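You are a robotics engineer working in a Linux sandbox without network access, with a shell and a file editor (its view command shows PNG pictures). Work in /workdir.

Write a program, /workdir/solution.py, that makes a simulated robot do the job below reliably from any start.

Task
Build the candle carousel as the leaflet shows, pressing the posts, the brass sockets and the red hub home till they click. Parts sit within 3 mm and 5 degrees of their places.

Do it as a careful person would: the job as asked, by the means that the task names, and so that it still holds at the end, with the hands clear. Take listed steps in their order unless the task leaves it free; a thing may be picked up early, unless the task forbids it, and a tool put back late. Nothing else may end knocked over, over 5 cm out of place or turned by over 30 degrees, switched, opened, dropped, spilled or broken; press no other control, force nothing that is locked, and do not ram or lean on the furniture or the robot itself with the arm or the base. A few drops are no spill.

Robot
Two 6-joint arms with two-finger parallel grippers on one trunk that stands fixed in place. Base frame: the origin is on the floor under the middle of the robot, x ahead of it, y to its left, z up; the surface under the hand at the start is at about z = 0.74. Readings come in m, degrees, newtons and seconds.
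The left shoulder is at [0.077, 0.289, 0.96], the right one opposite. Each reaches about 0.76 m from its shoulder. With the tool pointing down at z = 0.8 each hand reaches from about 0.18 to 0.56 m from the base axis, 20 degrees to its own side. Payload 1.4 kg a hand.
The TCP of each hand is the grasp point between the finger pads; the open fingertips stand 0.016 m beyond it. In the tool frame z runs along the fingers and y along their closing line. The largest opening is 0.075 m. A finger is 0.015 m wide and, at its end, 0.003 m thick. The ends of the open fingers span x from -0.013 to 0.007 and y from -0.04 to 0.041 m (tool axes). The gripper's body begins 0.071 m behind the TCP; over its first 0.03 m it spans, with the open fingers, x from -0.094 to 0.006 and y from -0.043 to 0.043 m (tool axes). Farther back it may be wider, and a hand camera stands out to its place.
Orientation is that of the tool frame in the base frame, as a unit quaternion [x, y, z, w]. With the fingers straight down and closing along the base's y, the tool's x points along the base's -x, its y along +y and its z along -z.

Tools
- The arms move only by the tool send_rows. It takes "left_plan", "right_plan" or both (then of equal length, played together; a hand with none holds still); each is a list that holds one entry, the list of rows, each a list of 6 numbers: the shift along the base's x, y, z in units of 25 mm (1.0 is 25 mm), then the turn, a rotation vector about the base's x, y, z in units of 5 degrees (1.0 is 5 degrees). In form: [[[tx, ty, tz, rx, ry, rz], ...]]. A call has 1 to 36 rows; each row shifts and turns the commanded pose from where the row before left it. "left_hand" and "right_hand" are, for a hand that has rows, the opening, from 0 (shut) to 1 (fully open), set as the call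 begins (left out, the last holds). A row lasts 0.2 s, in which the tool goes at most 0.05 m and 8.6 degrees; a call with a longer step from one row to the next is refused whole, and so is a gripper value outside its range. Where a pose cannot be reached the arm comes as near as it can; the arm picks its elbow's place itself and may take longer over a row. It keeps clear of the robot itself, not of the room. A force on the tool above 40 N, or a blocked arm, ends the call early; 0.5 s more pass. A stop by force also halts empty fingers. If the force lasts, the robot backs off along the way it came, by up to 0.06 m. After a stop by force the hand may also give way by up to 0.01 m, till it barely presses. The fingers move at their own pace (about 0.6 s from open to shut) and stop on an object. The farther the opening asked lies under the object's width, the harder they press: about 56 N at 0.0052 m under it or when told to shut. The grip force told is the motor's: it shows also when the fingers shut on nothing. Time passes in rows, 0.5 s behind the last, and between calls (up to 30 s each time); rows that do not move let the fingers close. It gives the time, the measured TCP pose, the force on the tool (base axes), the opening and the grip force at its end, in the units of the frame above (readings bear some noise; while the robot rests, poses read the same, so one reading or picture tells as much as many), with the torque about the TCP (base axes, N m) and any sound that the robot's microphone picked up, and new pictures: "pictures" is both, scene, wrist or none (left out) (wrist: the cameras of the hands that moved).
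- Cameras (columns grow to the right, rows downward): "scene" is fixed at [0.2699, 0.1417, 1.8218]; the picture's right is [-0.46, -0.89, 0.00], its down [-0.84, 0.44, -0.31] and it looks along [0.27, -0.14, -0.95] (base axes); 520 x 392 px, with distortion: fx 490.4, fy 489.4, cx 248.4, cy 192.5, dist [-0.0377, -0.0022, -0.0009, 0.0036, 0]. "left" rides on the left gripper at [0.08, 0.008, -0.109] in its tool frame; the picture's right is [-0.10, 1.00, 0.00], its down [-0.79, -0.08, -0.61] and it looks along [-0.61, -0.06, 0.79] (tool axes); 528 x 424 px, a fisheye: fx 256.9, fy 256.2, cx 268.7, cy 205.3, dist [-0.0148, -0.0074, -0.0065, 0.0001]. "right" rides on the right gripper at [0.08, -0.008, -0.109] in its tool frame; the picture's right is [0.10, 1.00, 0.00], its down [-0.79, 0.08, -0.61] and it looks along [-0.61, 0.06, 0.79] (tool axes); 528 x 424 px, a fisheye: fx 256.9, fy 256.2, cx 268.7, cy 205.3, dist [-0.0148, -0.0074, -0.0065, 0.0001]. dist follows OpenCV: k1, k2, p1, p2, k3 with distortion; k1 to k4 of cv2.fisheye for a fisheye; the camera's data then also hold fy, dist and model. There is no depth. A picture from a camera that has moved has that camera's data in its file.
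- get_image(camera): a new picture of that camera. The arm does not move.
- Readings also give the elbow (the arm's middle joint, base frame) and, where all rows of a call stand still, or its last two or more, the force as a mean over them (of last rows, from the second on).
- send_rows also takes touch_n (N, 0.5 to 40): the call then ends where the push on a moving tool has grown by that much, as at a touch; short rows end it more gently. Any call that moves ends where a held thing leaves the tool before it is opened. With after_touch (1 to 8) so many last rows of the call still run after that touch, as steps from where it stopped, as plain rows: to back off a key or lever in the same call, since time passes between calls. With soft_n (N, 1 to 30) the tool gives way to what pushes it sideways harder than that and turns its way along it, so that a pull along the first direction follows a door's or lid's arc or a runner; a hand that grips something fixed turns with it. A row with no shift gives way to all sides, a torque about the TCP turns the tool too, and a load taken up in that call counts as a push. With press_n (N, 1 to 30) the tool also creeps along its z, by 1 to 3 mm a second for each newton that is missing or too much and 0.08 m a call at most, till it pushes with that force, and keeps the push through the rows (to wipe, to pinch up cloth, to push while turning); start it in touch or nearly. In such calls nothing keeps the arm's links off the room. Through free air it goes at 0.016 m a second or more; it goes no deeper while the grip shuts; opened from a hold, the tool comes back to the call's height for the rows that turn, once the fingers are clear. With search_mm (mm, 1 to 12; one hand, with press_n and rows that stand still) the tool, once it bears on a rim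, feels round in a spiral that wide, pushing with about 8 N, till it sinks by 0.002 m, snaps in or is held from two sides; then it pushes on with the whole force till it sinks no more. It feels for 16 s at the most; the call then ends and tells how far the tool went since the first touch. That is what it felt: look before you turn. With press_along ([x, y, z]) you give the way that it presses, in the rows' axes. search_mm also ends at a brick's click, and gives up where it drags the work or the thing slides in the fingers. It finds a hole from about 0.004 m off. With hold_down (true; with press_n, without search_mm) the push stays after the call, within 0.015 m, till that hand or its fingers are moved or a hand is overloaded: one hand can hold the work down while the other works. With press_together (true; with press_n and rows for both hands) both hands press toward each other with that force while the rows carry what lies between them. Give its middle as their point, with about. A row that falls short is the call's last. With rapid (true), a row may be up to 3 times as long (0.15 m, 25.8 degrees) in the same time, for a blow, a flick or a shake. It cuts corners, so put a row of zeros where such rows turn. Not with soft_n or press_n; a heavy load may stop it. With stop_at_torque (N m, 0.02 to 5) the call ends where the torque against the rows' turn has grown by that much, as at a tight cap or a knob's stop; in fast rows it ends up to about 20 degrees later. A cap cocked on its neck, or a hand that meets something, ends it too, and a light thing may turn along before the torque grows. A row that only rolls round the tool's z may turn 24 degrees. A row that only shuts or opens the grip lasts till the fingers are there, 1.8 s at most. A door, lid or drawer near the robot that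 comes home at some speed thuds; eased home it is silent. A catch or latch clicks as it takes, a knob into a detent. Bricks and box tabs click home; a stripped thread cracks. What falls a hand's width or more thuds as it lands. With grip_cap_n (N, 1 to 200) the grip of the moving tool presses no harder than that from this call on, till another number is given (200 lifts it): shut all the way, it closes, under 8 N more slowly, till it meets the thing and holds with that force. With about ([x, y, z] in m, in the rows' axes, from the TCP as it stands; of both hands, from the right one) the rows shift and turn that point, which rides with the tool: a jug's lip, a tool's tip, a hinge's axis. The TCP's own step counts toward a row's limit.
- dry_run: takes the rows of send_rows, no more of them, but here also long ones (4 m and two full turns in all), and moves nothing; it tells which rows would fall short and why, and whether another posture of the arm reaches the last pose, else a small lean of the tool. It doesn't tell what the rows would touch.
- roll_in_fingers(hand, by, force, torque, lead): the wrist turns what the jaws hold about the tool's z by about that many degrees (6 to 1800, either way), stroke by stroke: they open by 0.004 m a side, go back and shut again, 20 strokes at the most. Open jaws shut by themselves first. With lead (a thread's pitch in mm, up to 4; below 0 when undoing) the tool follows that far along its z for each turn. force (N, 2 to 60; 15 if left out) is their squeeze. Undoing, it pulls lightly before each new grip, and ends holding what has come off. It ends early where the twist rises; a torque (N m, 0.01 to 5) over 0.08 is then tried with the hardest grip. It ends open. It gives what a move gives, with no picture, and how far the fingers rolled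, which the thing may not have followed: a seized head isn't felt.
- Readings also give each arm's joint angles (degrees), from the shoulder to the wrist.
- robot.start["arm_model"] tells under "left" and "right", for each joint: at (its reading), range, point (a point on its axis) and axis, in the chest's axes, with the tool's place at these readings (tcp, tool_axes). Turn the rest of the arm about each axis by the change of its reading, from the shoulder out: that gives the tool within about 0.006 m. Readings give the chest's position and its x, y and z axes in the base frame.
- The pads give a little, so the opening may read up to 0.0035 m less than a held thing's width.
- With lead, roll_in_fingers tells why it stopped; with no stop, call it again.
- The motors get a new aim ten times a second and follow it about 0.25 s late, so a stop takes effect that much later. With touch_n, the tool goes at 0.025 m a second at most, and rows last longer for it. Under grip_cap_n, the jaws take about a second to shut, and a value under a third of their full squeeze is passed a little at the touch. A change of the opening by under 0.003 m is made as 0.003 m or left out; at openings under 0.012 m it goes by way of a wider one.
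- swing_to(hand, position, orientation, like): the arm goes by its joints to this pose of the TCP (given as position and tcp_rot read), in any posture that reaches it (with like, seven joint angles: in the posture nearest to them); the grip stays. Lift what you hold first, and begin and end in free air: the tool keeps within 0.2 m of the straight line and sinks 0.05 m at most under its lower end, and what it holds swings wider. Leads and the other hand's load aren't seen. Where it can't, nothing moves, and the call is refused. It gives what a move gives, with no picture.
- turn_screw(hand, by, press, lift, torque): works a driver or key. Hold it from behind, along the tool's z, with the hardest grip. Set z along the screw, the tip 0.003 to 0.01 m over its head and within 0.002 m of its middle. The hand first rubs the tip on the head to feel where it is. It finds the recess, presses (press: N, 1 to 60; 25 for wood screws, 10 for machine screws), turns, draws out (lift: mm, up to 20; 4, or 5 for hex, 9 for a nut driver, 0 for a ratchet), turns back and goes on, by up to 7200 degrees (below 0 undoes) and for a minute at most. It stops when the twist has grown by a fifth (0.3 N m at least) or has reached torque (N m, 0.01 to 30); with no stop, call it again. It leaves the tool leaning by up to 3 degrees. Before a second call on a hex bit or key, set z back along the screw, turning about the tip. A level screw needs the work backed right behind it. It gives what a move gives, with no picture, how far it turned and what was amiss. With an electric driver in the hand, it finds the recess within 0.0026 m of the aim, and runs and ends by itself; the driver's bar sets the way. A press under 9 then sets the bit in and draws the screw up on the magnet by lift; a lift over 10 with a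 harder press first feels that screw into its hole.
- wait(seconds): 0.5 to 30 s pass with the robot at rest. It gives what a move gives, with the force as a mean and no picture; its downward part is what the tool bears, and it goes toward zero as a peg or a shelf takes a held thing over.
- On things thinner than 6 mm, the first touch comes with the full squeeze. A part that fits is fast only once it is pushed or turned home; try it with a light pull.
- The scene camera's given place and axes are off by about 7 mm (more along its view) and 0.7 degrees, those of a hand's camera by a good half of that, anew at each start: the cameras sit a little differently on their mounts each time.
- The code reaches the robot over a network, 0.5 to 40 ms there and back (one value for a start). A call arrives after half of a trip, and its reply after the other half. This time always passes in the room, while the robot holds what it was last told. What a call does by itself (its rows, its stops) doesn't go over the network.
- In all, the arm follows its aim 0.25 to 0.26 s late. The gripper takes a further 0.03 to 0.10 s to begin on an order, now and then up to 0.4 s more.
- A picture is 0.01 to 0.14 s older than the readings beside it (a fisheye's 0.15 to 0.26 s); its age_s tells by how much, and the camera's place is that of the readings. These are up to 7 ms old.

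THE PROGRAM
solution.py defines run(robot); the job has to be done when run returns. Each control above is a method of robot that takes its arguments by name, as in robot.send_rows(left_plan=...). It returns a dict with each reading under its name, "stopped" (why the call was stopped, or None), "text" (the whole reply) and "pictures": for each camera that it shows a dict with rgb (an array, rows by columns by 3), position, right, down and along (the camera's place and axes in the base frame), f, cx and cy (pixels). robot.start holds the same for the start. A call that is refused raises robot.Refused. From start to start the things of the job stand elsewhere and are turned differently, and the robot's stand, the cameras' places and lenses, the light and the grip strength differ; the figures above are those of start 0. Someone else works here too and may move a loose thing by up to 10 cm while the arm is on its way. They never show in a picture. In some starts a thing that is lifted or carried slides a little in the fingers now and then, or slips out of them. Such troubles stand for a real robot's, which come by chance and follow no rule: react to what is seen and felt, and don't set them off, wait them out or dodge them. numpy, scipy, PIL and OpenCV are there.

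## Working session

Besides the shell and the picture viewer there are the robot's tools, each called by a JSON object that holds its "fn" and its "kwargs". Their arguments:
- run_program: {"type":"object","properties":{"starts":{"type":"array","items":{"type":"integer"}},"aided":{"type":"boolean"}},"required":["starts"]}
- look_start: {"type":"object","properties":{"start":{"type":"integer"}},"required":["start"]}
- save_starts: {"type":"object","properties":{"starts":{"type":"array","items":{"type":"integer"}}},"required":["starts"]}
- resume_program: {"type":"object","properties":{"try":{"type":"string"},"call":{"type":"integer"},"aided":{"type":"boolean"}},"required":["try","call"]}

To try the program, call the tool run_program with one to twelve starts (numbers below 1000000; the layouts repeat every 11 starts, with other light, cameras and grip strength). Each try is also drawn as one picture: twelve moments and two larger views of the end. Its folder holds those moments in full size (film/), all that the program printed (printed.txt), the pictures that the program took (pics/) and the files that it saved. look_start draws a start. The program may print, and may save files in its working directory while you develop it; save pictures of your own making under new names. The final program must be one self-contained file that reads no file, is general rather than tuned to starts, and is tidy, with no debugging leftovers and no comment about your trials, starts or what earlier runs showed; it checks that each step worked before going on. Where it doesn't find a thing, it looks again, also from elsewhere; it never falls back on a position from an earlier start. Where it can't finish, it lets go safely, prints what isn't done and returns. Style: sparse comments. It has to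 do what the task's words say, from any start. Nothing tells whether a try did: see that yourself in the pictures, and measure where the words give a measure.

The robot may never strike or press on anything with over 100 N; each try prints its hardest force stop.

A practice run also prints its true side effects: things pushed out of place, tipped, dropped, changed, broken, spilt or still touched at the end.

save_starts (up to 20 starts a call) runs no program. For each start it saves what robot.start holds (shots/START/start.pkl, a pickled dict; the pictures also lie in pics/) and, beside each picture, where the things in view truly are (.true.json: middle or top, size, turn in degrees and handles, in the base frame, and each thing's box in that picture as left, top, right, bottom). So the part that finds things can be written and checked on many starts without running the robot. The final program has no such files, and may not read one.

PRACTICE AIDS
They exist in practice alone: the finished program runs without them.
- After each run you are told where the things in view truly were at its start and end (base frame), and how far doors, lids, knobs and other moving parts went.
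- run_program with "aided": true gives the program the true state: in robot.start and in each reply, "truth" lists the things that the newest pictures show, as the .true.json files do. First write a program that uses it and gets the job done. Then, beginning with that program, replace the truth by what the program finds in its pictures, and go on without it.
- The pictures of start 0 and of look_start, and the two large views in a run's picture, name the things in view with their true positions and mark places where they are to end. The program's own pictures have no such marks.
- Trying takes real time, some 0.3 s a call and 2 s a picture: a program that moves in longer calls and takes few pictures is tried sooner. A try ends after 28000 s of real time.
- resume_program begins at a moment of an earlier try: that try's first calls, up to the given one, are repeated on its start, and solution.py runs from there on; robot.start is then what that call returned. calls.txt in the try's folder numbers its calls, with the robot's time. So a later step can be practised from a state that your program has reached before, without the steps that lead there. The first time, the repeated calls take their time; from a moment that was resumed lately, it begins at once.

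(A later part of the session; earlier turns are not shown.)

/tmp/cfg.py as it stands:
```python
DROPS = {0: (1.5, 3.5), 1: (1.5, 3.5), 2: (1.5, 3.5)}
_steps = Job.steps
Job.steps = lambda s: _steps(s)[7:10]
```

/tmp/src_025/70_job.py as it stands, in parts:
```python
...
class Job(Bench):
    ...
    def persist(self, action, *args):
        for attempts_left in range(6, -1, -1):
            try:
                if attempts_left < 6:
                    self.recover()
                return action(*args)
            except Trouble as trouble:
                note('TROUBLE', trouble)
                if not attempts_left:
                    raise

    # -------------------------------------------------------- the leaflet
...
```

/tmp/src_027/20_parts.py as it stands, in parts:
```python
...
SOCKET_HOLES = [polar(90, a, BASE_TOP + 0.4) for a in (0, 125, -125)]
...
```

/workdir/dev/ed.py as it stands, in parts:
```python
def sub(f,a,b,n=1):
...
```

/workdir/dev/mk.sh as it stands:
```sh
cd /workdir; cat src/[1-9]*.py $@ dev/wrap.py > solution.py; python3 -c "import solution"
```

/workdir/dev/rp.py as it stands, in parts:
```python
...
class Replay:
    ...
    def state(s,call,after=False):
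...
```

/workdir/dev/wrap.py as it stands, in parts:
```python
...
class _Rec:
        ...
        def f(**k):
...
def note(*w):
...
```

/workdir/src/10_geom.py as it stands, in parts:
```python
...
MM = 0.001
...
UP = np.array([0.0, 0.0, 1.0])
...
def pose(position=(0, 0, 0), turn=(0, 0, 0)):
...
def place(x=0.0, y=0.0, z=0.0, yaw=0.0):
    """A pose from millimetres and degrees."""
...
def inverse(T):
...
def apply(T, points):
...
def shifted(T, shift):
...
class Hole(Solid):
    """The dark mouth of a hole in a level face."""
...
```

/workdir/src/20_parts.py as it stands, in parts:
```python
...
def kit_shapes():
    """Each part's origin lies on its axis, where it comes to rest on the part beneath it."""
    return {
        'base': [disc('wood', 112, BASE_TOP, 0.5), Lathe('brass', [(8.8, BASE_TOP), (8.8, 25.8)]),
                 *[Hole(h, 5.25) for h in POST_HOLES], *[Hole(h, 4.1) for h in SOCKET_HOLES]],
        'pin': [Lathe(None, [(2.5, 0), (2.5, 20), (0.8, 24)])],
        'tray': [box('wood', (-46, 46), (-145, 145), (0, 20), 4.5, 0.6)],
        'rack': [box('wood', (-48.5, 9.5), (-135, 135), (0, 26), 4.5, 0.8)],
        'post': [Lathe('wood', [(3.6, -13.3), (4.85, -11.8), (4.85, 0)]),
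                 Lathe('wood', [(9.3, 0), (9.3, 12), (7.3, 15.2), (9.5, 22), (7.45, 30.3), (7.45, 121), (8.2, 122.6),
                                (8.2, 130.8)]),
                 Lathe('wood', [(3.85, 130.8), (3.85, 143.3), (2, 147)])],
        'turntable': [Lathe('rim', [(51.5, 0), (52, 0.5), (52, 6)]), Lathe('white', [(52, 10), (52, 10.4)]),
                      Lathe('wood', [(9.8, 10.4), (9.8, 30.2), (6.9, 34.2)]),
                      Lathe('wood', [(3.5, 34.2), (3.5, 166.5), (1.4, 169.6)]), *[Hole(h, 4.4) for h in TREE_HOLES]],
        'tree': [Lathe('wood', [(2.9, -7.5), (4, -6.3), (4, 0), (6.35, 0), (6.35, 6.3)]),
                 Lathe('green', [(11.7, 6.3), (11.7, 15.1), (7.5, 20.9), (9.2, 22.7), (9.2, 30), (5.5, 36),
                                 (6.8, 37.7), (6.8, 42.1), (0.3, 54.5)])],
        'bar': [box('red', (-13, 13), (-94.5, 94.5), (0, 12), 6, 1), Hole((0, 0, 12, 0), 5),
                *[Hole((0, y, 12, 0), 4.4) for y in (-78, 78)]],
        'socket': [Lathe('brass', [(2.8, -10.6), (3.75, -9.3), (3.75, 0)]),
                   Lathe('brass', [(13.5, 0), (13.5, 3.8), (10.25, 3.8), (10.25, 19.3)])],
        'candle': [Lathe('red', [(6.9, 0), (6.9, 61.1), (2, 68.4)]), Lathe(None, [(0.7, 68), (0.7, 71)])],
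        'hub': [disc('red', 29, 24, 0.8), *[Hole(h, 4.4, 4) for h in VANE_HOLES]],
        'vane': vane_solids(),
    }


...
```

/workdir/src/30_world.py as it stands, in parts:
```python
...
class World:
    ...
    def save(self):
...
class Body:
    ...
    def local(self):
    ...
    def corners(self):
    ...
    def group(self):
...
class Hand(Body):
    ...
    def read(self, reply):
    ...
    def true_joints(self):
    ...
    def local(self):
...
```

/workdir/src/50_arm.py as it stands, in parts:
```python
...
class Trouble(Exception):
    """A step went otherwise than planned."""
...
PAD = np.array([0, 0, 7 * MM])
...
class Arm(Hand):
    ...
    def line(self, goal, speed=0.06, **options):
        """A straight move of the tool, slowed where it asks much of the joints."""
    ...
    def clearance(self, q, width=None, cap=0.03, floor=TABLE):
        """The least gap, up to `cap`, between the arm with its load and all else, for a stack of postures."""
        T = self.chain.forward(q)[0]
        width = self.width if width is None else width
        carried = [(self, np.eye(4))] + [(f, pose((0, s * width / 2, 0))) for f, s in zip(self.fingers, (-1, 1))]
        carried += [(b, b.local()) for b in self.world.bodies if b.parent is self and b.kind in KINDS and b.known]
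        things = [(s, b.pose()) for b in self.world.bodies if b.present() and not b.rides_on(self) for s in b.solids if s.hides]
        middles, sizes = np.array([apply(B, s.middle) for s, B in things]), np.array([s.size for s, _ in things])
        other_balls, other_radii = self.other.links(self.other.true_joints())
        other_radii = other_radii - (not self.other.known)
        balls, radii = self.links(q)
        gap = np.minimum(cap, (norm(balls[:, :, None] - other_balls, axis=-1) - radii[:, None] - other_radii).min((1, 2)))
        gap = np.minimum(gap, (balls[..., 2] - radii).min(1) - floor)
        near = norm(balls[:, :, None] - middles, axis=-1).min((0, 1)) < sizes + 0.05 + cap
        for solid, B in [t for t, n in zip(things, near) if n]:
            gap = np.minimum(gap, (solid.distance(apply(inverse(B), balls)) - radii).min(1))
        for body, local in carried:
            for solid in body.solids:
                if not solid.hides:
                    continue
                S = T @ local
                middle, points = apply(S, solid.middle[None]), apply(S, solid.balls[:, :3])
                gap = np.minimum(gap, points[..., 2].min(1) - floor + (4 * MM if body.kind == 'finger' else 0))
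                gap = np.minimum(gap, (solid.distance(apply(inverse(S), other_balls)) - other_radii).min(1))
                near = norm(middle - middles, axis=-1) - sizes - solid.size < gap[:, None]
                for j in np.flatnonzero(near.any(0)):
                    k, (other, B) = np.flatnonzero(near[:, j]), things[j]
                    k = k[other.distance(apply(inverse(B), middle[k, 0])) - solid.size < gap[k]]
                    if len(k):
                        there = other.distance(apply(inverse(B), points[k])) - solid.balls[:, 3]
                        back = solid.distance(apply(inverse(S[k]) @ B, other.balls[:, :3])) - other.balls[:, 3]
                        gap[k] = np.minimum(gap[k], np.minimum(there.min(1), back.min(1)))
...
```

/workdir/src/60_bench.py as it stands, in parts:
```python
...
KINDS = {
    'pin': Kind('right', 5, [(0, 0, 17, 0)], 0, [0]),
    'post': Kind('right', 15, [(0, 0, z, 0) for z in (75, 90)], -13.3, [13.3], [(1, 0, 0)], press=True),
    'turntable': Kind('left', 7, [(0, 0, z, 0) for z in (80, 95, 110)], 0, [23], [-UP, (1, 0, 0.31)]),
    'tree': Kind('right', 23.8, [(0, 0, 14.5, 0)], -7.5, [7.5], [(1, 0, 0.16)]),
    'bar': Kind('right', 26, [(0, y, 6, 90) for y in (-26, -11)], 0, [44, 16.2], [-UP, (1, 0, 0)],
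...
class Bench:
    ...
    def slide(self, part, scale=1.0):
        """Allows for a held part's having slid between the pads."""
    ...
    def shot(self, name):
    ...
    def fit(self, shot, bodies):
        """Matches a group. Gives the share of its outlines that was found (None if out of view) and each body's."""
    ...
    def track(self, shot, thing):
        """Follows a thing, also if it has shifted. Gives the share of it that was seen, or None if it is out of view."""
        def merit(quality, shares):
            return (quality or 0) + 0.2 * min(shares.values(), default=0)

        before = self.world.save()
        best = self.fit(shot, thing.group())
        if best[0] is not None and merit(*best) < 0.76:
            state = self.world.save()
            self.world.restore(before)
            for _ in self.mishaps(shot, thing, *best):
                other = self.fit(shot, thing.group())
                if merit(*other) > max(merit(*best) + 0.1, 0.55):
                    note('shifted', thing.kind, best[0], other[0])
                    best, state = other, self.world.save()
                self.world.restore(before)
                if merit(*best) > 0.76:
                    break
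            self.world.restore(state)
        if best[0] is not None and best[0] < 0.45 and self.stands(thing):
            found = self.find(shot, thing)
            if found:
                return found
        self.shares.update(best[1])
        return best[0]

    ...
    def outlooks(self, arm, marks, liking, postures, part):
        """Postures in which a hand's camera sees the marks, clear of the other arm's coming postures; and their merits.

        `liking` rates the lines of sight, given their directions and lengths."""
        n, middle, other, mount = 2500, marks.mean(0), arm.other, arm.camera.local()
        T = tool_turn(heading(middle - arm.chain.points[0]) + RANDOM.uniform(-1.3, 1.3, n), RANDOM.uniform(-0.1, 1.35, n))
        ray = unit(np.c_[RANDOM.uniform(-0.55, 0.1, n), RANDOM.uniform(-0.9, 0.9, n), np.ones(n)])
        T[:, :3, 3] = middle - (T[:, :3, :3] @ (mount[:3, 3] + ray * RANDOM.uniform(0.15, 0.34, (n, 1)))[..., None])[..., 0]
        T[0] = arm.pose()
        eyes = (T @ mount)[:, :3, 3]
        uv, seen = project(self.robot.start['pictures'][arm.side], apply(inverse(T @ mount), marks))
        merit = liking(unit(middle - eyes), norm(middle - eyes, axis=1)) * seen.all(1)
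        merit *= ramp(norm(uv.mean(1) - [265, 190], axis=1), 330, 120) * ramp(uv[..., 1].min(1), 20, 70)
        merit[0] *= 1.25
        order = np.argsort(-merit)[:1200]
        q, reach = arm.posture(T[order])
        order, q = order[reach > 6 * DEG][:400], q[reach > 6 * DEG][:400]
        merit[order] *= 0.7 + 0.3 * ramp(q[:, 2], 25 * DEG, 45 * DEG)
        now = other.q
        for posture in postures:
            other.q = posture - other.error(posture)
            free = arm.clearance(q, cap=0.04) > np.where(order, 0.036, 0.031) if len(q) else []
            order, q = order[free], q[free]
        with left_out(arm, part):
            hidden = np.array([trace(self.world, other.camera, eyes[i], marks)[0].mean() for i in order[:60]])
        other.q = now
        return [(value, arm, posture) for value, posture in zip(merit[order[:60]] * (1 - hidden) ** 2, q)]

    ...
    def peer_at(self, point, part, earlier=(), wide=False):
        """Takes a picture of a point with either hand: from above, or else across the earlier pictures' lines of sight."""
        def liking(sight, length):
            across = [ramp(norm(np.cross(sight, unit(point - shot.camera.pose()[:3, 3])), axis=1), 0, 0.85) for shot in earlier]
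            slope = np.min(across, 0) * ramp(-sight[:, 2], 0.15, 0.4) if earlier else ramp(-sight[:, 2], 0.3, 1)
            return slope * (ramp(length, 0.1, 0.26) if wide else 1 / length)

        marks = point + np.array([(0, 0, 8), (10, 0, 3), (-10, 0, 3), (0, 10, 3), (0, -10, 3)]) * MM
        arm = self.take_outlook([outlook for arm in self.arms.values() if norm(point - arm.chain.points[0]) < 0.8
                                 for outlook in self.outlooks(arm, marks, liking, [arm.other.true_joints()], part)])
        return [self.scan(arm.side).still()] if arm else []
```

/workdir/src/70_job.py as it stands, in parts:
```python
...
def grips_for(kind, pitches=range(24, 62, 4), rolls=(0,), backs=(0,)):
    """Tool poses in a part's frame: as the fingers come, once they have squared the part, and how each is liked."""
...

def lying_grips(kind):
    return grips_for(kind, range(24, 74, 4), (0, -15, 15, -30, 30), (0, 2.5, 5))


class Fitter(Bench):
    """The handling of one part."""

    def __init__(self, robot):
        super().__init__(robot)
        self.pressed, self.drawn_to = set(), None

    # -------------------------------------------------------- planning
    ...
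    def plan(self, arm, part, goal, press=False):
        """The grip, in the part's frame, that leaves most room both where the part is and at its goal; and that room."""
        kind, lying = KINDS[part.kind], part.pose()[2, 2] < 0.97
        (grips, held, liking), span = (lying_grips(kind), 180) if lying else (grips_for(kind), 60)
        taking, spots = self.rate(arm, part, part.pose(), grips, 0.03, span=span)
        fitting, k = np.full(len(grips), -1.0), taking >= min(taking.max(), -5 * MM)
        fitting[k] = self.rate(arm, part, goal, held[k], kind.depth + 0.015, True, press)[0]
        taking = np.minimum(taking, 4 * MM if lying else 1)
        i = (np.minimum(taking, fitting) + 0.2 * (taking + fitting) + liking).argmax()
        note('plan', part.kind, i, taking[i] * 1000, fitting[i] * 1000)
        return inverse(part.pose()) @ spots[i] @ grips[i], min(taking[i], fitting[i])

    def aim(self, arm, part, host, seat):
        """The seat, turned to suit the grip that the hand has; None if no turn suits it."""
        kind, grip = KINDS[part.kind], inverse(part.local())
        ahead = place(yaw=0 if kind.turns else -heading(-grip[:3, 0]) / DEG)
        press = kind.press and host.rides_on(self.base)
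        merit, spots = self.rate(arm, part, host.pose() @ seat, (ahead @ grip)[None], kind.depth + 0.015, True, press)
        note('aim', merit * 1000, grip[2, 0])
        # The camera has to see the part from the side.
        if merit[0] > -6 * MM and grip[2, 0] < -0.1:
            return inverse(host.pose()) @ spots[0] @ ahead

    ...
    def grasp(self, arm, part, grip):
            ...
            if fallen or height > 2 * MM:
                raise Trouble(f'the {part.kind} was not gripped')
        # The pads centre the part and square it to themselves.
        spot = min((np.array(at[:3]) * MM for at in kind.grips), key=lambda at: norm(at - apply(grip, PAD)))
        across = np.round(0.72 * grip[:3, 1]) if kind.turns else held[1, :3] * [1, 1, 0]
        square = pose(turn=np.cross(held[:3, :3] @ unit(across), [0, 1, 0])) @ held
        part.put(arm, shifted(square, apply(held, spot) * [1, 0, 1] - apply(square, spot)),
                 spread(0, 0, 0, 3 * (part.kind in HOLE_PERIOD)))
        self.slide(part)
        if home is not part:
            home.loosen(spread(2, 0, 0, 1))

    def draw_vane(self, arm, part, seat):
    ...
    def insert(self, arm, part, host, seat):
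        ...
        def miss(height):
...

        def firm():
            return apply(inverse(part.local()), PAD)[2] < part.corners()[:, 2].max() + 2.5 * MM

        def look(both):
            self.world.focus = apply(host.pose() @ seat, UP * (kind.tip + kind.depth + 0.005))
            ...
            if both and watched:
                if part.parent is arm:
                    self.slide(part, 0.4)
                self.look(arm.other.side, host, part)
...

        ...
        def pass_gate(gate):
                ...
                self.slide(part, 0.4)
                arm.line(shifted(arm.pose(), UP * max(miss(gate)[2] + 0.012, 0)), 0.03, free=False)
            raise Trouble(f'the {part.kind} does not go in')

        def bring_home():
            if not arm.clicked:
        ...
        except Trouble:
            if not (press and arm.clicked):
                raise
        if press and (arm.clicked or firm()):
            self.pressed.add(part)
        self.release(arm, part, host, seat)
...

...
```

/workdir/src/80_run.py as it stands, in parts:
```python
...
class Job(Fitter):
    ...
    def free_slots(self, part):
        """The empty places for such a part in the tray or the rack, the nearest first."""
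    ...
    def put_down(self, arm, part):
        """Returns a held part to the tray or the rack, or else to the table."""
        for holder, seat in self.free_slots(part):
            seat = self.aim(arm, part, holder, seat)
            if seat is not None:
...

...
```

```bash
cd /workdir/dev; cp -r ../src /tmp/src_030; python3 - <<'E'
from ed import *
sub('p',"(10.25, 3.8), (10.25, 19.3)])],","(10.25, 3.8), (10.25, 19.3)]), Hole((0, 0, 19.3, 0), 7.5)],")
# tracking of held parts
sub('b',"""        before = self.world.save()
        best = self.fit(shot, thing.group())
        if best[0] is not None and merit(*best) < 0.76:
""","""        # The holding hand's own camera sees a part far better than the others do.
        held, own = thing.parent is not self.table, thing.parent is shot.camera.parent
        good, least = 0.85 if own else 0.76, 0.9 if held and not own else 0.55
        before = self.world.save()
        best = self.fit(shot, thing.group())
        if best[0] is not None and merit(*best) < good:
""")
sub('b',"max(merit(*best) + 0.1, 0.55):","max(merit(*best) + 0.1, least):")
sub('b',"""                if merit(*best) > 0.76:
                    break""","""                if merit(*best) > good:
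                    break""")
sub('b',"""        for posture in postures:
            other.q = posture""","""        for posture in [other.true_joints(), *postures]:
            other.q = posture""")
sub('b',"self.outlooks(arm, marks, liking, [arm.other.true_joints()], part)","self.outlooks(arm, marks, liking, [], part)")
# clearance
sub('a',"other_radii = other_radii - (not self.other.known)","other_radii = other_radii + (0.01 if self.other.known else -1)")
sub('a',"""                gap = np.minimum(gap, points[..., 2].min(1) - floor + (4 * MM if body.kind == 'finger' else 0))
""","""                fingertip = body.kind == 'finger' and solid is body.solids[0]
                gap = np.minimum(gap, points[..., 2].min(1) - floor + (4 * MM if fingertip else 0 if body.kind in KINDS else -5 * MM))
""")
# firm grips
sub('j',"""def lying_grips(kind):
    return grips_for(kind, range(24, 74, 4), (0, -15, 15, -30, 30), (0, 2.5, 5))
""","""def lying_grips(kind):
    return grips_for(kind, range(24, 74, 4), (0, -15, 15, -30, 30), (0, 2.5, 5))


def overhang(part, grips):
    \"\"\"How far the pads' middle lies over the part's top. A push squeezes out a part that is held by the fingertips.\"\"\"
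    return apply(grips, PAD[None])[..., 0, 2] - part.corners()[:, 2].max()
""")
sub('j',"        self.pressed, self.drawn_to = set(), None\n","        self.pressed, self.drawn_to, self.refusals = set(), None, 0\n")
sub('j',"""        fitting, k = np.full(len(grips), -1.0), taking >= min(taking.max(), -5 * MM)
""","""        fitting, k = np.full(len(grips), -1.0), (taking >= -5 * MM) & (overhang(part, held) < (MM if press else 1))
        k[taking.argmax()] |= not k.any()
""")
sub('j',"""        if merit[0] > -6 * MM and grip[2, 0] < -0.1:""","""        if merit[0] > -6 * MM and grip[2, 0] < -0.1 and (self.firm(part) or not press):""")
sub('j',"""    def aim(self, arm, part, host, seat):""","""    def firm(self, part):
        return overhang(part, inverse(part.local())) < 2.5 * MM

    def aim(self, arm, part, host, seat):""")
sub('j',"""        def firm():
            return apply(inverse(part.local()), PAD)[2] < part.corners()[:, 2].max() + 2.5 * MM

""","")
s=open('/workdir/src/70_job.py').read().replace(' firm()',' self.firm(part)'); open('/workdir/src/70_job.py','w').write(s)
sub('j',"""                arm.line(shifted(arm.pose(), UP * max(miss(gate)[2] + 0.012, 0)), 0.03, free=False)
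            raise""","""                arm.line(shifted(arm.pose(), UP * max(miss(gate)[2] + 0.012, 0)), 0.03, free=False)
                if press and not self.firm(part):
                    break
            raise""")
sub('j',"""            if not (press and arm.clicked):
                raise
""","""            if not (press and arm.clicked):
                self.refusals += 1
                raise
""")
sub('j',"""        self.slide(part)
        if home is not part:
            home.loosen""","""        self.slide(part)
        self.refusals = 0
        if home is not part:
            home.loosen""")
sub('80_run',"""            if part.parent is arm:
                seat""","""            if part.parent is arm and self.refusals < 2:
                seat""")
sub('80_run',"""        for holder, seat in self.free_slots(part):
            seat = self.aim""","""        for holder, seat in self.free_slots(part) if self.refusals < 4 else ():
            seat = self.aim""")
sub('80_run',"""        for attempts_left in range(6, -1, -1):
            try:
                if attempts_left < 6:""","""        for attempts_left in range(9, -1, -1):
            try:
                if attempts_left < 9:""")
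sub('80_run',"""            except Trouble as trouble:
                note('TROUBLE', trouble)
                if not attempts_left or isinstance(trouble, Lost):
                    raise
""","""            except (Trouble, ValueError) as trouble:
                note('TROUBLE', trouble, *[f.name for f in __import__('traceback').extract_tb(trouble.__traceback__)][-3:])
                if not attempts_left or isinstance(trouble, Lost):
                    raise Trouble(trouble) from trouble
""")
E
grep -n "firm" ../src/*.py
```

```text
../src/70_job.py:79:    def firm(self, part):
../src/70_job.py:90:        if merit[0] > -6 * MM and grip[2, 0] < -0.1 and (self.firm(part) or not press):
../src/70_job.py:238:            if miss(gate)[2] < 3 * MM and self.firm(part):
../src/70_job.py:242:                if (1 if force > 20 else 0) * MM < miss(gate)[2] < 3.5 * MM and self.firm(part) and not arm.clicked:
../src/70_job.py:256:                if press and not self.firm(part):
../src/70_job.py:289:            if self.firm(part) or not press:
../src/70_job.py:295:        if press and (arm.clicked or self.firm(part)):
```

```bash
cd /workdir/dev; export OMP_NUM_THREADS=1; sh mk.sh; cat > /tmp/s1.py <<'E'
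from rp import *
import time
r=Replay('030_start60'); J=r.job; a=J.arms['right']
for c in (35,74,151):
    r.state(c,after=True); J.world.P=np.eye(len(J.world.x))*1e-8
    for part in J.stock['socket']:
        if part.known and part.parent is not J.base and part.parent is not a:
            t=time.time(); g,room=J.plan(a,part,J.base.pose()@place(*SOCKET_HOLES[1]),True); print(c,part.parent.kind,room*1000,overhang(part,g)*1000,time.time()-t)
r.state(167); part=J.stock['socket'][1]; print(part.parent.kind,J.firm(part),overhang(part,inverse(part.local())), J.aim(a,part,J.base,place(*SOCKET_HOLES[1])) is None, J.aim(a,part,*J.free_slots(part)[0]) is None)
E
PYTHONPATH=.:$PYTHONPATH python3 /tmp/s1.py
```

```text
35 tray 10.053090880132128 -1.2999999999999992 0.6706898212432861
35 tray 10.739098680612083 -1.3000000000001135 0.6120932102203369
35 tray 10.77573591587222 -1.2999999999999992 0.6010260581970215
74 tray 11.108320991008807 -1.300000000000006 0.5898387432098389
74 tray 11.088549915159991 -1.2999999999999992 0.5728702545166016
151 tray 11.202587749254693 -1.3000000000000025 0.3997368812561035
hand True 0.0009949401581996545 False False
```

```bash
cd /workdir/dev; sed -i 's/(overhang(part, held) < (MM if press else 1))/(overhang(part, held) < (0 if press else 1))/' ../src/70_job.py; sh mk.sh
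```

```text
(no output)
```

{"fn": "run_program", "kwargs": {"starts": [64,65,66,67,68,69,70,71,72], "aided": true}}

```text
start 64: the program ran to its end; ended at 1758 s after 995 calls; force stops 0; side effects: none; picture: runs/031_start64/film.png
truly, at the start (base frame, m): carousel base middle [0.529, -0.039, 0.765], turned -96.0 degrees; turntable middle [0.543, 0.188, 0.825], turned -84.0 degrees; fir tree middle [0.541, -0.223, 0.785], turned 8.0 degrees; small candle middle [0.611, -0.339, 0.782], turned 8.0 degrees; fir tree middle [0.548, -0.272, 0.785], turned 8.0 degrees; small candle middle [0.618, -0.388, 0.782], turned 8.0 degrees; fir tree middle [0.556, -0.322, 0.785], turned 8.0 degrees; small candle middle [0.625, -0.438, 0.782], turned 8.0 degrees; cross bar middle [0.426, -0.305, 0.746], turned -106.0 degrees; vane middle [0.423, 0.361, 0.766], turned -28.0 degrees; vane middle [0.403, 0.321, 0.766], turned -28.0 degrees; vane middle [0.382, 0.281, 0.766], turned -28.0 degrees; vane middle [0.361, 0.241, 0.766], turned -28.0 degrees; vane middle [0.34, 0.201, 0.766], turned -28.0 degrees; vane middle [0.319, 0.161, 0.766], turned -28.0 degrees; turned post middle [0.596, -0.24, 0.828], turned 8.0 degrees
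truly, at the end (base frame, m): carousel base middle [0.469, -0.02, 0.765], turned -96.0 degrees; turntable middle [0.469, -0.02, 0.853], turned 163.0 degrees; fir tree middle [0.48, 0.015, 0.802], turned -98.0 degrees; small candle middle [0.559, -0.03, 0.804], turned 92.0 degrees; fir tree middle [0.495, -0.047, 0.802], turned -165.0 degrees; small candle middle [0.425, 0.057, 0.804], turned 61.0 degrees; fir tree middle [0.433, -0.029, 0.802], turned 70.0 degrees; small candle middle [0.41, -0.088, 0.804], turned 54.0 degrees; cross bar middle [0.469, -0.02, 0.9], turned -96.0 degrees; vane middle [0.515, -0.069, 0.947], turned -47.0 degrees; vane middle [0.45, -0.085, 0.947], turned -107.0 degrees; vane middle [0.404, -0.036, 0.947], turned -167.0 degrees; vane middle [0.423, 0.028, 0.947], turned 133.0 degrees; vane middle [0.535, -0.005, 0.947], turned 13.0 degrees; vane middle [0.489, 0.044, 0.947], turned 73.0 degrees; turned post middle [0.461, -0.098, 0.83], turned 29.0 degrees
The carousel is built.
cpu 327 calls 995

start 65: the program ran to its end; ended at 1774 s after 1054 calls; force stops 0; side effects: none; picture: runs/031_start65/film.png
truly, at the start (base frame, m): carousel base middle [0.496, -0.037, 0.765], turned -92.0 degrees; turntable middle [0.556, 0.167, 0.825], turned -80.0 degrees; fir tree middle [0.574, -0.217, 0.785], turned -8.0 degrees; small candle middle [0.607, -0.349, 0.782], turned -8.0 degrees; fir tree middle [0.567, -0.267, 0.785], turned -8.0 degrees; small candle middle [0.6, -0.398, 0.782], turned -8.0 degrees; fir tree middle [0.56, -0.316, 0.785], turned -8.0 degrees; small candle middle [0.593, -0.447, 0.782], turned -8.0 degrees; cross bar middle [0.43, -0.317, 0.746], turned -67.0 degrees; vane middle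 [0.405, 0.347, 0.766], turned -3.0 degrees; vane middle [0.402, 0.302, 0.766], turned -3.0 degrees; vane middle [0.4, 0.257, 0.766], turned -3.0 degrees; vane middle [0.398, 0.212, 0.766], turned -3.0 degrees; vane middle [0.395, 0.167, 0.766], turned -3.0 degrees; vane middle [0.393, 0.122, 0.766], turned -3.0 degrees; turned post middle [0.622, -0.25, 0.828], turned -8.0 degrees
truly, at the end (base frame, m): carousel base middle [0.468, -0.051, 0.765], turned -93.0 degrees; turntable middle [0.468, -0.051, 0.853], turned 11.0 degrees; fir tree middle [0.475, -0.088, 0.802], turned 90.0 degrees; small candle middle [0.558, -0.056, 0.804], turned 73.0 degrees; fir tree middle [0.433, -0.039, 0.802], turned 20.0 degrees; small candle middle [0.42, 0.024, 0.804], turned 35.0 degrees; fir tree middle [0.496, -0.027, 0.802], turned -64.0 degrees; small candle middle [0.412, -0.123, 0.804], turned 24.0 degrees; cross bar middle [0.468, -0.052, 0.9], turned 87.0 degrees; vane middle [0.512, -0.102, 0.947], turned -49.0 degrees; vane middle [0.534, -0.038, 0.947], turned 11.0 degrees; vane middle [0.49, 0.012, 0.947], turned 71.0 degrees; vane middle [0.424, -0.001, 0.947], turned 131.0 degrees; vane middle [0.402, -0.064, 0.947], turned -169.0 degrees; vane middle [0.446, -0.115, 0.947], turned -109.0 degrees; turned post middle [0.464, -0.129, 0.83], turned 10.0 degrees
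The carousel is built.
cpu 338 calls 1054

start 66: the program ran to its end; ended at 1718 s after 998 calls; force stops 0; side effects: none; picture: runs/031_start66/film.png
truly, at the start (base frame, m): carousel base middle [0.484, -0.053, 0.765], turned -90.0 degrees; turntable middle [0.603, 0.161, 0.825], turned -97.0 degrees; fir tree middle [0.532, -0.232, 0.785], turned 1.0 degrees; small candle middle [0.586, -0.356, 0.782], turned 1.0 degrees; fir tree middle [0.533, -0.282, 0.785], turned 1.0 degrees; small candle middle [0.587, -0.406, 0.782], turned 1.0 degrees; fir tree middle [0.533, -0.332, 0.785], turned 1.0 degrees; small candle middle [0.587, -0.456, 0.782], turned 1.0 degrees; cross bar middle [0.385, -0.33, 0.746], turned -100.0 degrees; vane middle [0.473, 0.332, 0.766], turned -12.0 degrees; vane middle [0.463, 0.288, 0.766], turned -12.0 degrees; vane middle [0.453, 0.244, 0.766], turned -12.0 degrees; vane middle [0.444, 0.2, 0.766], turned -12.0 degrees; vane middle [0.434, 0.156, 0.766], turned -12.0 degrees; vane middle [0.424, 0.112, 0.766], turned -12.0 degrees; turned post middle [0.584, -0.256, 0.828], turned 1.0 degrees
truly, at the end (base frame, m): carousel base middle [0.458, -0.07, 0.765], turned -90.0 degrees; turntable middle [0.458, -0.07, 0.853], turned 140.0 degrees; fir tree middle [0.482, -0.042, 0.802], turned -139.0 degrees; small candle middle [0.548, -0.07, 0.804], turned 82.0 degrees; fir tree middle [0.471, -0.105, 0.802], turned -167.0 degrees; small candle middle [0.406, 0.003, 0.804], turned 44.0 degrees; fir tree middle [0.421, -0.064, 0.802], turned 4.0 degrees; small candle middle [0.406, -0.144, 0.804], turned 41.0 degrees; cross bar middle [0.458, -0.071, 0.9], turned -90.0 degrees; vane middle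 [0.5, -0.123, 0.947], turned -51.0 degrees; vane middle [0.524, -0.06, 0.947], turned 9.0 degrees; vane middle [0.482, -0.007, 0.947], turned 69.0 degrees; vane middle [0.416, -0.018, 0.947], turned 129.0 degrees; vane middle [0.392, -0.081, 0.947], turned -171.0 degrees; vane middle [0.434, -0.133, 0.947], turned -111.0 degrees; turned post middle [0.458, -0.148, 0.83], turned 16.0 degrees
The carousel is built.
cpu 337 calls 998

start 67: the program ran to its end; ended at 1782 s after 1036 calls; force stops 0; side effects: none; picture: runs/031_start67/film.png
truly, at the start (base frame, m): carousel base middle [0.502, -0.034, 0.765], turned -93.0 degrees; turntable middle [0.562, 0.169, 0.825], turned -93.0 degrees; fir tree middle [0.571, -0.233, 0.785], turned -7.0 degrees; small candle middle [0.608, -0.363, 0.782], turned -7.0 degrees; fir tree middle [0.566, -0.282, 0.785], turned -7.0 degrees; small candle middle [0.603, -0.413, 0.782], turned -7.0 degrees; fir tree middle [0.56, -0.332, 0.785], turned -7.0 degrees; small candle middle [0.597, -0.462, 0.782], turned -7.0 degrees; cross bar middle [0.384, -0.299, 0.746], turned -80.0 degrees; vane middle [0.37, 0.376, 0.766], turned 16.0 degrees; vane middle [0.383, 0.332, 0.766], turned 16.0 degrees; vane middle [0.395, 0.289, 0.766], turned 16.0 degrees; vane middle [0.408, 0.246, 0.766], turned 16.0 degrees; vane middle [0.42, 0.203, 0.766], turned 16.0 degrees; vane middle [0.433, 0.16, 0.766], turned 16.0 degrees; turned post middle [0.62, -0.264, 0.828], turned -7.0 degrees
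truly, at the end (base frame, m): carousel base middle [0.464, -0.019, 0.765], turned -93.0 degrees; turntable middle [0.464, -0.019, 0.853], turned 163.0 degrees; fir tree middle [0.475, 0.017, 0.802], turned -97.0 degrees; small candle middle [0.553, -0.025, 0.804], turned 79.0 degrees; fir tree middle [0.489, -0.046, 0.802], turned -147.0 degrees; small candle middle [0.416, 0.057, 0.804], turned 51.0 degrees; fir tree middle [0.428, -0.027, 0.802], turned -74.0 degrees; small candle middle [0.407, -0.09, 0.804], turned 42.0 degrees; cross bar middle [0.464, -0.019, 0.9], turned 87.0 degrees; vane middle [0.512, -0.067, 0.947], turned -45.0 degrees; vane middle [0.529, -0.001, 0.947], turned 15.0 degrees; vane middle [0.481, 0.046, 0.947], turned 75.0 degrees; vane middle [0.416, 0.028, 0.947], turned 135.0 degrees; vane middle [0.399, -0.037, 0.947], turned -165.0 degrees; vane middle [0.447, -0.084, 0.947], turned -105.0 degrees; turned post middle [0.459, -0.097, 0.83], turned 17.0 degrees
The carousel is built.
cpu 340 calls 1036

start 68: the program ran to its end; ended at 1754 s after 1012 calls; force stops 0; side effects: none; picture: runs/031_start68/film.png
truly, at the start (base frame, m): carousel base middle [0.538, -0.04, 0.765], turned -89.0 degrees; turntable middle [0.623, 0.176, 0.825], turned -100.0 degrees; fir tree middle [0.526, -0.251, 0.785], turned 7.0 degrees; small candle middle [0.592, -0.369, 0.782], turned 7.0 degrees; fir tree middle [0.532, -0.301, 0.785], turned 7.0 degrees; small candle middle [0.598, -0.419, 0.782], turned 7.0 degrees; fir tree middle [0.538, -0.35, 0.785], turned 7.0 degrees; small candle middle [0.604, -0.468, 0.782], turned 7.0 degrees; cross bar middle [0.367, -0.28, 0.746], turned -116.0 degrees; vane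 middle [0.446, 0.362, 0.766], turned -6.0 degrees; vane middle [0.441, 0.318, 0.766], turned -6.0 degrees; vane middle [0.436, 0.273, 0.766], turned -6.0 degrees; vane middle [0.431, 0.228, 0.766], turned -6.0 degrees; vane middle [0.426, 0.183, 0.766], turned -6.0 degrees; vane middle [0.422, 0.139, 0.766], turned -6.0 degrees; turned post middle [0.58, -0.27, 0.828], turned 7.0 degrees
truly, at the end (base frame, m): carousel base middle [0.464, -0.044, 0.765], turned -93.0 degrees; turntable middle [0.464, -0.044, 0.853], turned 19.0 degrees; fir tree middle [0.476, -0.079, 0.802], turned 80.0 degrees; small candle middle [0.553, -0.05, 0.804], turned 91.0 degrees; fir tree middle [0.428, -0.037, 0.802], turned 9.0 degrees; small candle middle [0.416, 0.033, 0.804], turned 63.0 degrees; fir tree middle [0.489, -0.016, 0.802], turned -36.0 degrees; small candle middle [0.408, -0.115, 0.804], turned 53.0 degrees; cross bar middle [0.464, -0.045, 0.9], turned -93.0 degrees; vane middle [0.506, -0.097, 0.947], turned -51.0 degrees; vane middle [0.531, -0.034, 0.947], turned 9.0 degrees; vane middle [0.489, 0.018, 0.947], turned 69.0 degrees; vane middle [0.422, 0.008, 0.947], turned 129.0 degrees; vane middle [0.398, -0.054, 0.947], turned -171.0 degrees; vane middle [0.44, -0.107, 0.947], turned -111.0 degrees; turned post middle [0.46, -0.122, 0.83], turned 28.0 degrees
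The carousel is built.
cpu 319 calls 1012

start 69: the program ran to its end; ended at 1725 s after 991 calls; force stops 0; side effects: none; picture: runs/031_start69/film.png
truly, at the start (base frame, m): carousel base middle [0.492, -0.046, 0.765], turned -89.0 degrees; turntable middle [0.554, 0.153, 0.825], turned -82.0 degrees; fir tree middle [0.549, -0.215, 0.785], turned -10.0 degrees; small candle middle [0.579, -0.347, 0.782], turned -10.0 degrees; fir tree middle [0.541, -0.264, 0.785], turned -10.0 degrees; small candle middle [0.571, -0.396, 0.782], turned -10.0 degrees; fir tree middle [0.532, -0.313, 0.785], turned -10.0 degrees; small candle middle [0.563, -0.445, 0.782], turned -10.0 degrees; cross bar middle [0.396, -0.309, 0.746], turned -99.0 degrees; vane middle [0.421, 0.394, 0.766], turned -6.0 degrees; vane middle [0.416, 0.349, 0.766], turned -6.0 degrees; vane middle [0.411, 0.304, 0.766], turned -6.0 degrees; vane middle [0.406, 0.26, 0.766], turned -6.0 degrees; vane middle [0.401, 0.215, 0.766], turned -6.0 degrees; vane middle [0.396, 0.17, 0.766], turned -6.0 degrees; turned post middle [0.596, -0.248, 0.828], turned -10.0 degrees
truly, at the end (base frame, m): carousel base middle [0.459, -0.032, 0.765], turned -91.0 degrees; turntable middle [0.459, -0.032, 0.853], turned 20.0 degrees; fir tree middle [0.471, -0.067, 0.802], turned 101.0 degrees; small candle middle [0.549, -0.034, 0.804], turned 73.0 degrees; fir tree middle [0.422, -0.025, 0.802], turned 9.0 degrees; small candle middle [0.409, 0.043, 0.804], turned 45.0 degrees; fir tree middle [0.483, -0.003, 0.802], turned -63.0 degrees; small candle middle [0.405, -0.105, 0.804], turned 27.0 degrees; cross bar middle [0.459, -0.031, 0.9], turned -91.0 degrees; vane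 middle [0.507, -0.078, 0.947], turned -44.0 degrees; vane middle [0.523, -0.013, 0.947], turned 16.0 degrees; vane middle [0.475, 0.034, 0.947], turned 76.0 degrees; vane middle [0.41, 0.015, 0.947], turned 136.0 degrees; vane middle [0.394, -0.05, 0.947], turned -164.0 degrees; vane middle [0.442, -0.097, 0.947], turned -104.0 degrees; turned post middle [0.457, -0.11, 0.83], turned 11.0 degrees
The carousel is built.
cpu 323 calls 991

start 70: the program ran to its end; ended at 1847 s after 1087 calls; force stops 0; side effects: none; picture: runs/031_start70/film.png
truly, at the start (base frame, m): carousel base middle [0.471, -0.027, 0.765], turned -90.0 degrees; turntable middle [0.576, 0.164, 0.825], turned -87.0 degrees; fir tree middle [0.565, -0.228, 0.785], turned 0.0 degrees; small candle middle [0.618, -0.352, 0.782], turned 0.0 degrees; fir tree middle [0.565, -0.278, 0.785], turned 0.0 degrees; small candle middle [0.618, -0.402, 0.782], turned 0.0 degrees; fir tree middle [0.566, -0.328, 0.785], turned 0.0 degrees; small candle middle [0.618, -0.452, 0.782], turned 0.0 degrees; cross bar middle [0.402, -0.26, 0.746], turned -110.0 degrees; vane middle [0.397, 0.414, 0.766], turned 5.0 degrees; vane middle [0.401, 0.369, 0.766], turned 5.0 degrees; vane middle [0.405, 0.324, 0.766], turned 5.0 degrees; vane middle [0.408, 0.279, 0.766], turned 5.0 degrees; vane middle [0.412, 0.235, 0.766], turned 5.0 degrees; vane middle [0.416, 0.19, 0.766], turned 5.0 degrees; turned post middle [0.617, -0.252, 0.828], turned 0.0 degrees
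truly, at the end (base frame, m): carousel base middle [0.463, -0.014, 0.765], turned -89.0 degrees; turntable middle [0.463, -0.014, 0.853], turned 14.0 degrees; fir tree middle [0.472, -0.05, 0.802], turned 89.0 degrees; small candle middle [0.553, -0.011, 0.804], turned 86.0 degrees; fir tree middle [0.428, -0.003, 0.802], turned 53.0 degrees; small candle middle [0.41, 0.059, 0.803], turned 56.0 degrees; fir tree middle [0.49, 0.012, 0.802], turned -44.0 degrees; small candle middle [0.414, -0.088, 0.804], turned 46.0 degrees; cross bar middle [0.464, -0.014, 0.9], turned -89.0 degrees; vane middle [0.51, -0.062, 0.947], turned -47.0 degrees; vane middle [0.529, 0.002, 0.947], turned 13.0 degrees; vane middle [0.483, 0.051, 0.947], turned 73.0 degrees; vane middle [0.417, 0.035, 0.947], turned 133.0 degrees; vane middle [0.398, -0.029, 0.947], turned -167.0 degrees; vane middle [0.444, -0.078, 0.947], turned -107.0 degrees; turned post middle [0.465, -0.092, 0.83], turned 22.0 degrees
The carousel is built.
cpu 353 calls 1087

start 71: the program ran to its end; ended at 1699 s after 970 calls; force stops 0; side effects: none; picture: runs/031_start71/film.png
truly, at the start (base frame, m): carousel base middle [0.499, -0.036, 0.765], turned -95.0 degrees; turntable middle [0.577, 0.193, 0.825], turned -90.0 degrees; fir tree middle [0.539, -0.228, 0.785], turned 2.0 degrees; small candle middle [0.595, -0.351, 0.782], turned 2.0 degrees; fir tree middle [0.541, -0.278, 0.785], turned 2.0 degrees; small candle middle [0.597, -0.401, 0.782], turned 2.0 degrees; fir tree middle [0.542, -0.328, 0.785], turned 2.0 degrees; small candle middle [0.598, -0.451, 0.782], turned 2.0 degrees; cross bar middle [0.397, -0.307, 0.746], turned -71.0 degrees; vane middle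 [0.455, 0.365, 0.766], turned -28.0 degrees; vane middle [0.434, 0.326, 0.766], turned -28.0 degrees; vane middle [0.413, 0.286, 0.766], turned -28.0 degrees; vane middle [0.392, 0.246, 0.766], turned -28.0 degrees; vane middle [0.371, 0.206, 0.766], turned -28.0 degrees; vane middle [0.349, 0.167, 0.766], turned -28.0 degrees; turned post middle [0.592, -0.251, 0.828], turned 2.0 degrees
truly, at the end (base frame, m): carousel base middle [0.469, -0.011, 0.765], turned -93.0 degrees; turntable middle [0.469, -0.011, 0.853], turned 8.0 degrees; fir tree middle [0.474, -0.048, 0.802], turned 66.0 degrees; small candle middle [0.558, -0.016, 0.804], turned 88.0 degrees; fir tree middle [0.434, 0.003, 0.802], turned -23.0 degrees; small candle middle [0.42, 0.065, 0.804], turned 49.0 degrees; fir tree middle [0.498, 0.012, 0.802], turned -51.0 degrees; small candle middle [0.414, -0.082, 0.803], turned 49.0 degrees; cross bar middle [0.469, -0.011, 0.9], turned 87.0 degrees; vane middle [0.515, -0.06, 0.947], turned -46.0 degrees; vane middle [0.534, 0.005, 0.947], turned 14.0 degrees; vane middle [0.487, 0.053, 0.947], turned 74.0 degrees; vane middle [0.422, 0.037, 0.947], turned 134.0 degrees; vane middle [0.403, -0.027, 0.947], turned -166.0 degrees; vane middle [0.45, -0.076, 0.947], turned -106.0 degrees; turned post middle [0.465, -0.089, 0.83], turned 24.0 degrees
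The carousel is built.
cpu 321 calls 970

start 72: the program ran to its end; ended at 1797 s after 1029 calls; force stops 0; side effects: none; picture: runs/031_start72/film.png
truly, at the start (base frame, m): carousel base middle [0.464, -0.04, 0.765], turned -84.0 degrees; turntable middle [0.586, 0.194, 0.825], turned -92.0 degrees; fir tree middle [0.517, -0.234, 0.785], turned 8.0 degrees; small candle middle [0.585, -0.351, 0.782], turned 8.0 degrees; fir tree middle [0.523, -0.284, 0.785], turned 8.0 degrees; small candle middle [0.592, -0.401, 0.782], turned 8.0 degrees; fir tree middle [0.53, -0.333, 0.785], turned 8.0 degrees; small candle middle [0.598, -0.45, 0.782], turned 8.0 degrees; cross bar middle [0.397, -0.315, 0.746], turned -78.0 degrees; vane middle [0.388, 0.38, 0.766], turned 6.0 degrees; vane middle [0.393, 0.336, 0.766], turned 6.0 degrees; vane middle [0.398, 0.291, 0.766], turned 6.0 degrees; vane middle [0.403, 0.246, 0.766], turned 6.0 degrees; vane middle [0.409, 0.201, 0.766], turned 6.0 degrees; vane middle [0.414, 0.157, 0.766], turned 6.0 degrees; turned post middle [0.571, -0.252, 0.828], turned 8.0 degrees
truly, at the end (base frame, m): carousel base middle [0.461, -0.018, 0.765], turned -82.0 degrees; turntable middle [0.461, -0.018, 0.853], turned 40.0 degrees; fir tree middle [0.484, -0.047, 0.802], turned 146.0 degrees; small candle middle [0.55, -0.006, 0.804], turned 105.0 degrees; fir tree middle [0.424, -0.024, 0.802], turned 79.0 degrees; small candle middle [0.399, 0.046, 0.804], turned 55.0 degrees; fir tree middle [0.474, 0.017, 0.802], turned -22.0 degrees; small candle middle [0.421, -0.099, 0.804], turned 52.0 degrees; cross bar middle [0.461, -0.018, 0.9], turned 98.0 degrees; vane middle [0.507, -0.068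, 0.947], turned -47.0 degrees; vane middle [0.527, -0.003, 0.947], turned 13.0 degrees; vane middle [0.481, 0.046, 0.947], turned 73.0 degrees; vane middle [0.415, 0.031, 0.947], turned 133.0 degrees; vane middle [0.395, -0.033, 0.947], turned -167.0 degrees; vane middle [0.441, -0.083, 0.947], turned -107.0 degrees; turned post middle [0.472, -0.095, 0.83], turned 30.0 degrees
The carousel is built.
cpu 336 calls 1029
```

```bash
cd /workdir; cp -r src /tmp/src_031; for d in runs/031_*; do echo $d snaps $(grep -c "'heard': 'snap'" $d/notes.txt) other: $(grep -o "'heard': '[^']*'" $d/notes.txt | grep -v "'snap'" | sort | uniq -c | tr '\n' ' ') dips $(grep -c " dip " $d/notes.txt) $(grep -E "TROUBLE|shifted|discovered" $d/notes.txt | cut -c1-90 | tr '\n' '|'); done; cat dev/t24.py | head -30
```

```text
runs/031_start64 snaps 6 other: dips 23 578 TROUBLE the hub has moved take grasp look|917 shifted base 0.604 0.816|
runs/031_start65 snaps 6 other: dips 21 82 shifted post 0.564 0.65|409 shifted base 0.19 0.753|411 shifted base 0.263 0.766|
runs/031_start66 snaps 6 other: dips 22 288 shifted tree 0.527 0.613|
runs/031_start67 snaps 6 other: dips 23 38 shifted tray 0.494 0.8|
runs/031_start68 snaps 6 other: dips 21
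runs/031_start69 snaps 6 other: dips 21 406 shifted socket 0.677 0.783|
runs/031_start70 snaps 6 other: dips 27 931 shifted base 0.491 0.746|
runs/031_start71 snaps 6 other: dips 21
runs/031_start72 snaps 6 other: dips 22
# jumps in truth positions of things (by name order), to spot outside moves
import sys,pickle,glob,numpy as np
np.set_printoptions(precision=3,suppress=True,linewidth=200)
for d in sorted(glob.glob('/workdir/runs/'+sys.argv[1]+'*')):
    log=pickle.load(open(d+'/log.pkl','rb'))
    last={}
    for i,(n,k,rep) in enumerate(log):
        for t in rep.get('truth') or []:
            if t['name'] in sys.argv[2].split(','):
                c=np.array(t['centre']); nm=t['name']
                if nm in last and (np.linalg.norm(c-last[nm][0])>float(sys.argv[3])*1e-3 or abs((t['yaw']-last[nm][1]+180)%360-180)>float(sys.argv[4])):
                    print(d[-11:],nm,last[nm][2],i,last[nm][0],c,last[nm][1],t['yaw'],t.get('tilt'))
                last[nm]=c,t['yaw'],i
```

View /workdir/runs/031_start70/film.png

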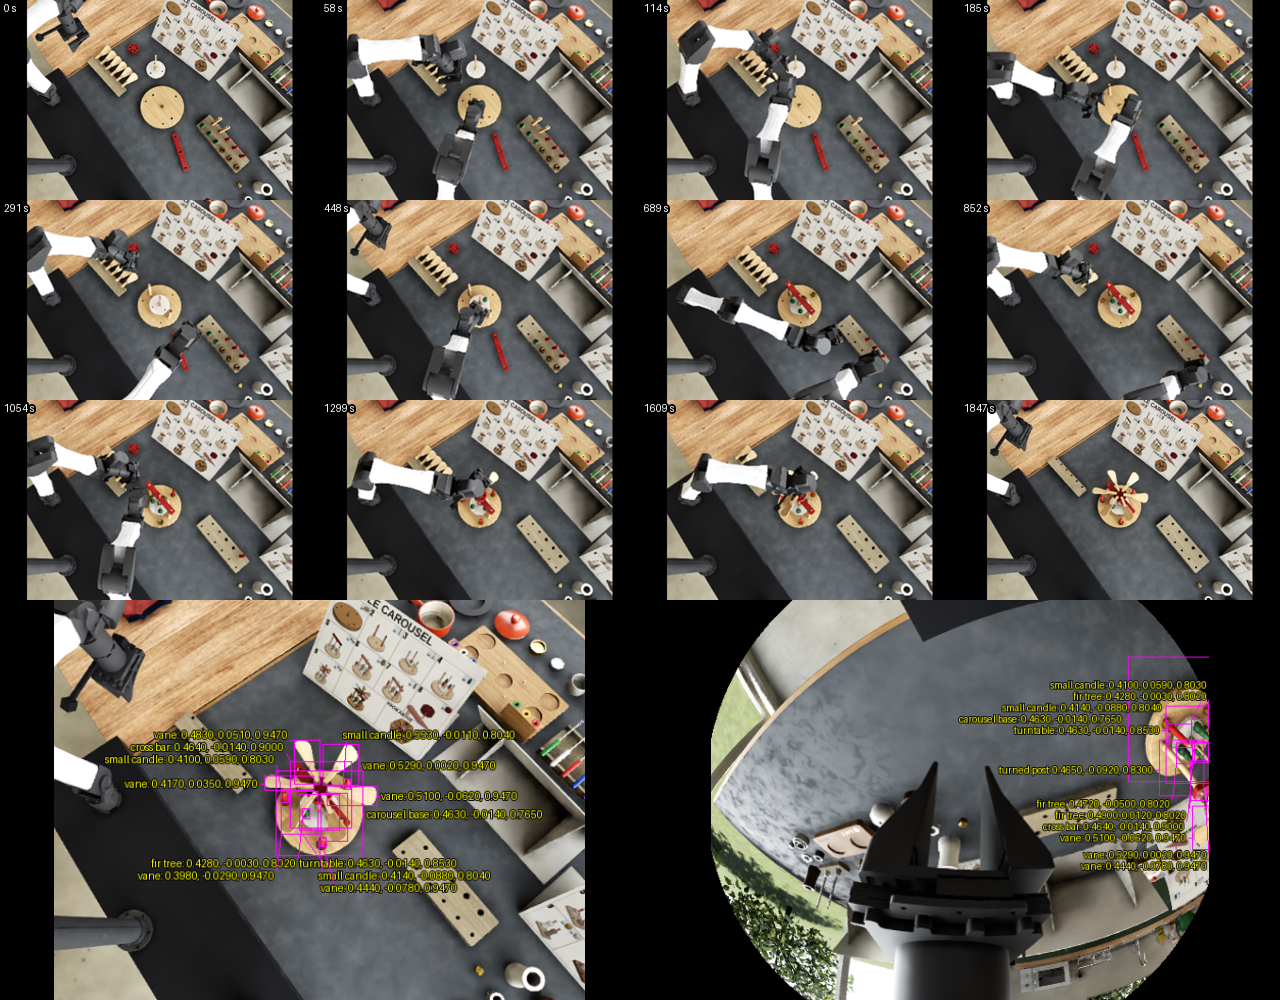

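```bash
cd /workdir/dev; echo "DROPS = {k: (0.3, 3.5) for k in (0, 4, 6, 8, 11, 13, 15)}" > /tmp/cfg.py; sh mk.sh /tmp/cfg.py
```

```text
(no output)
```

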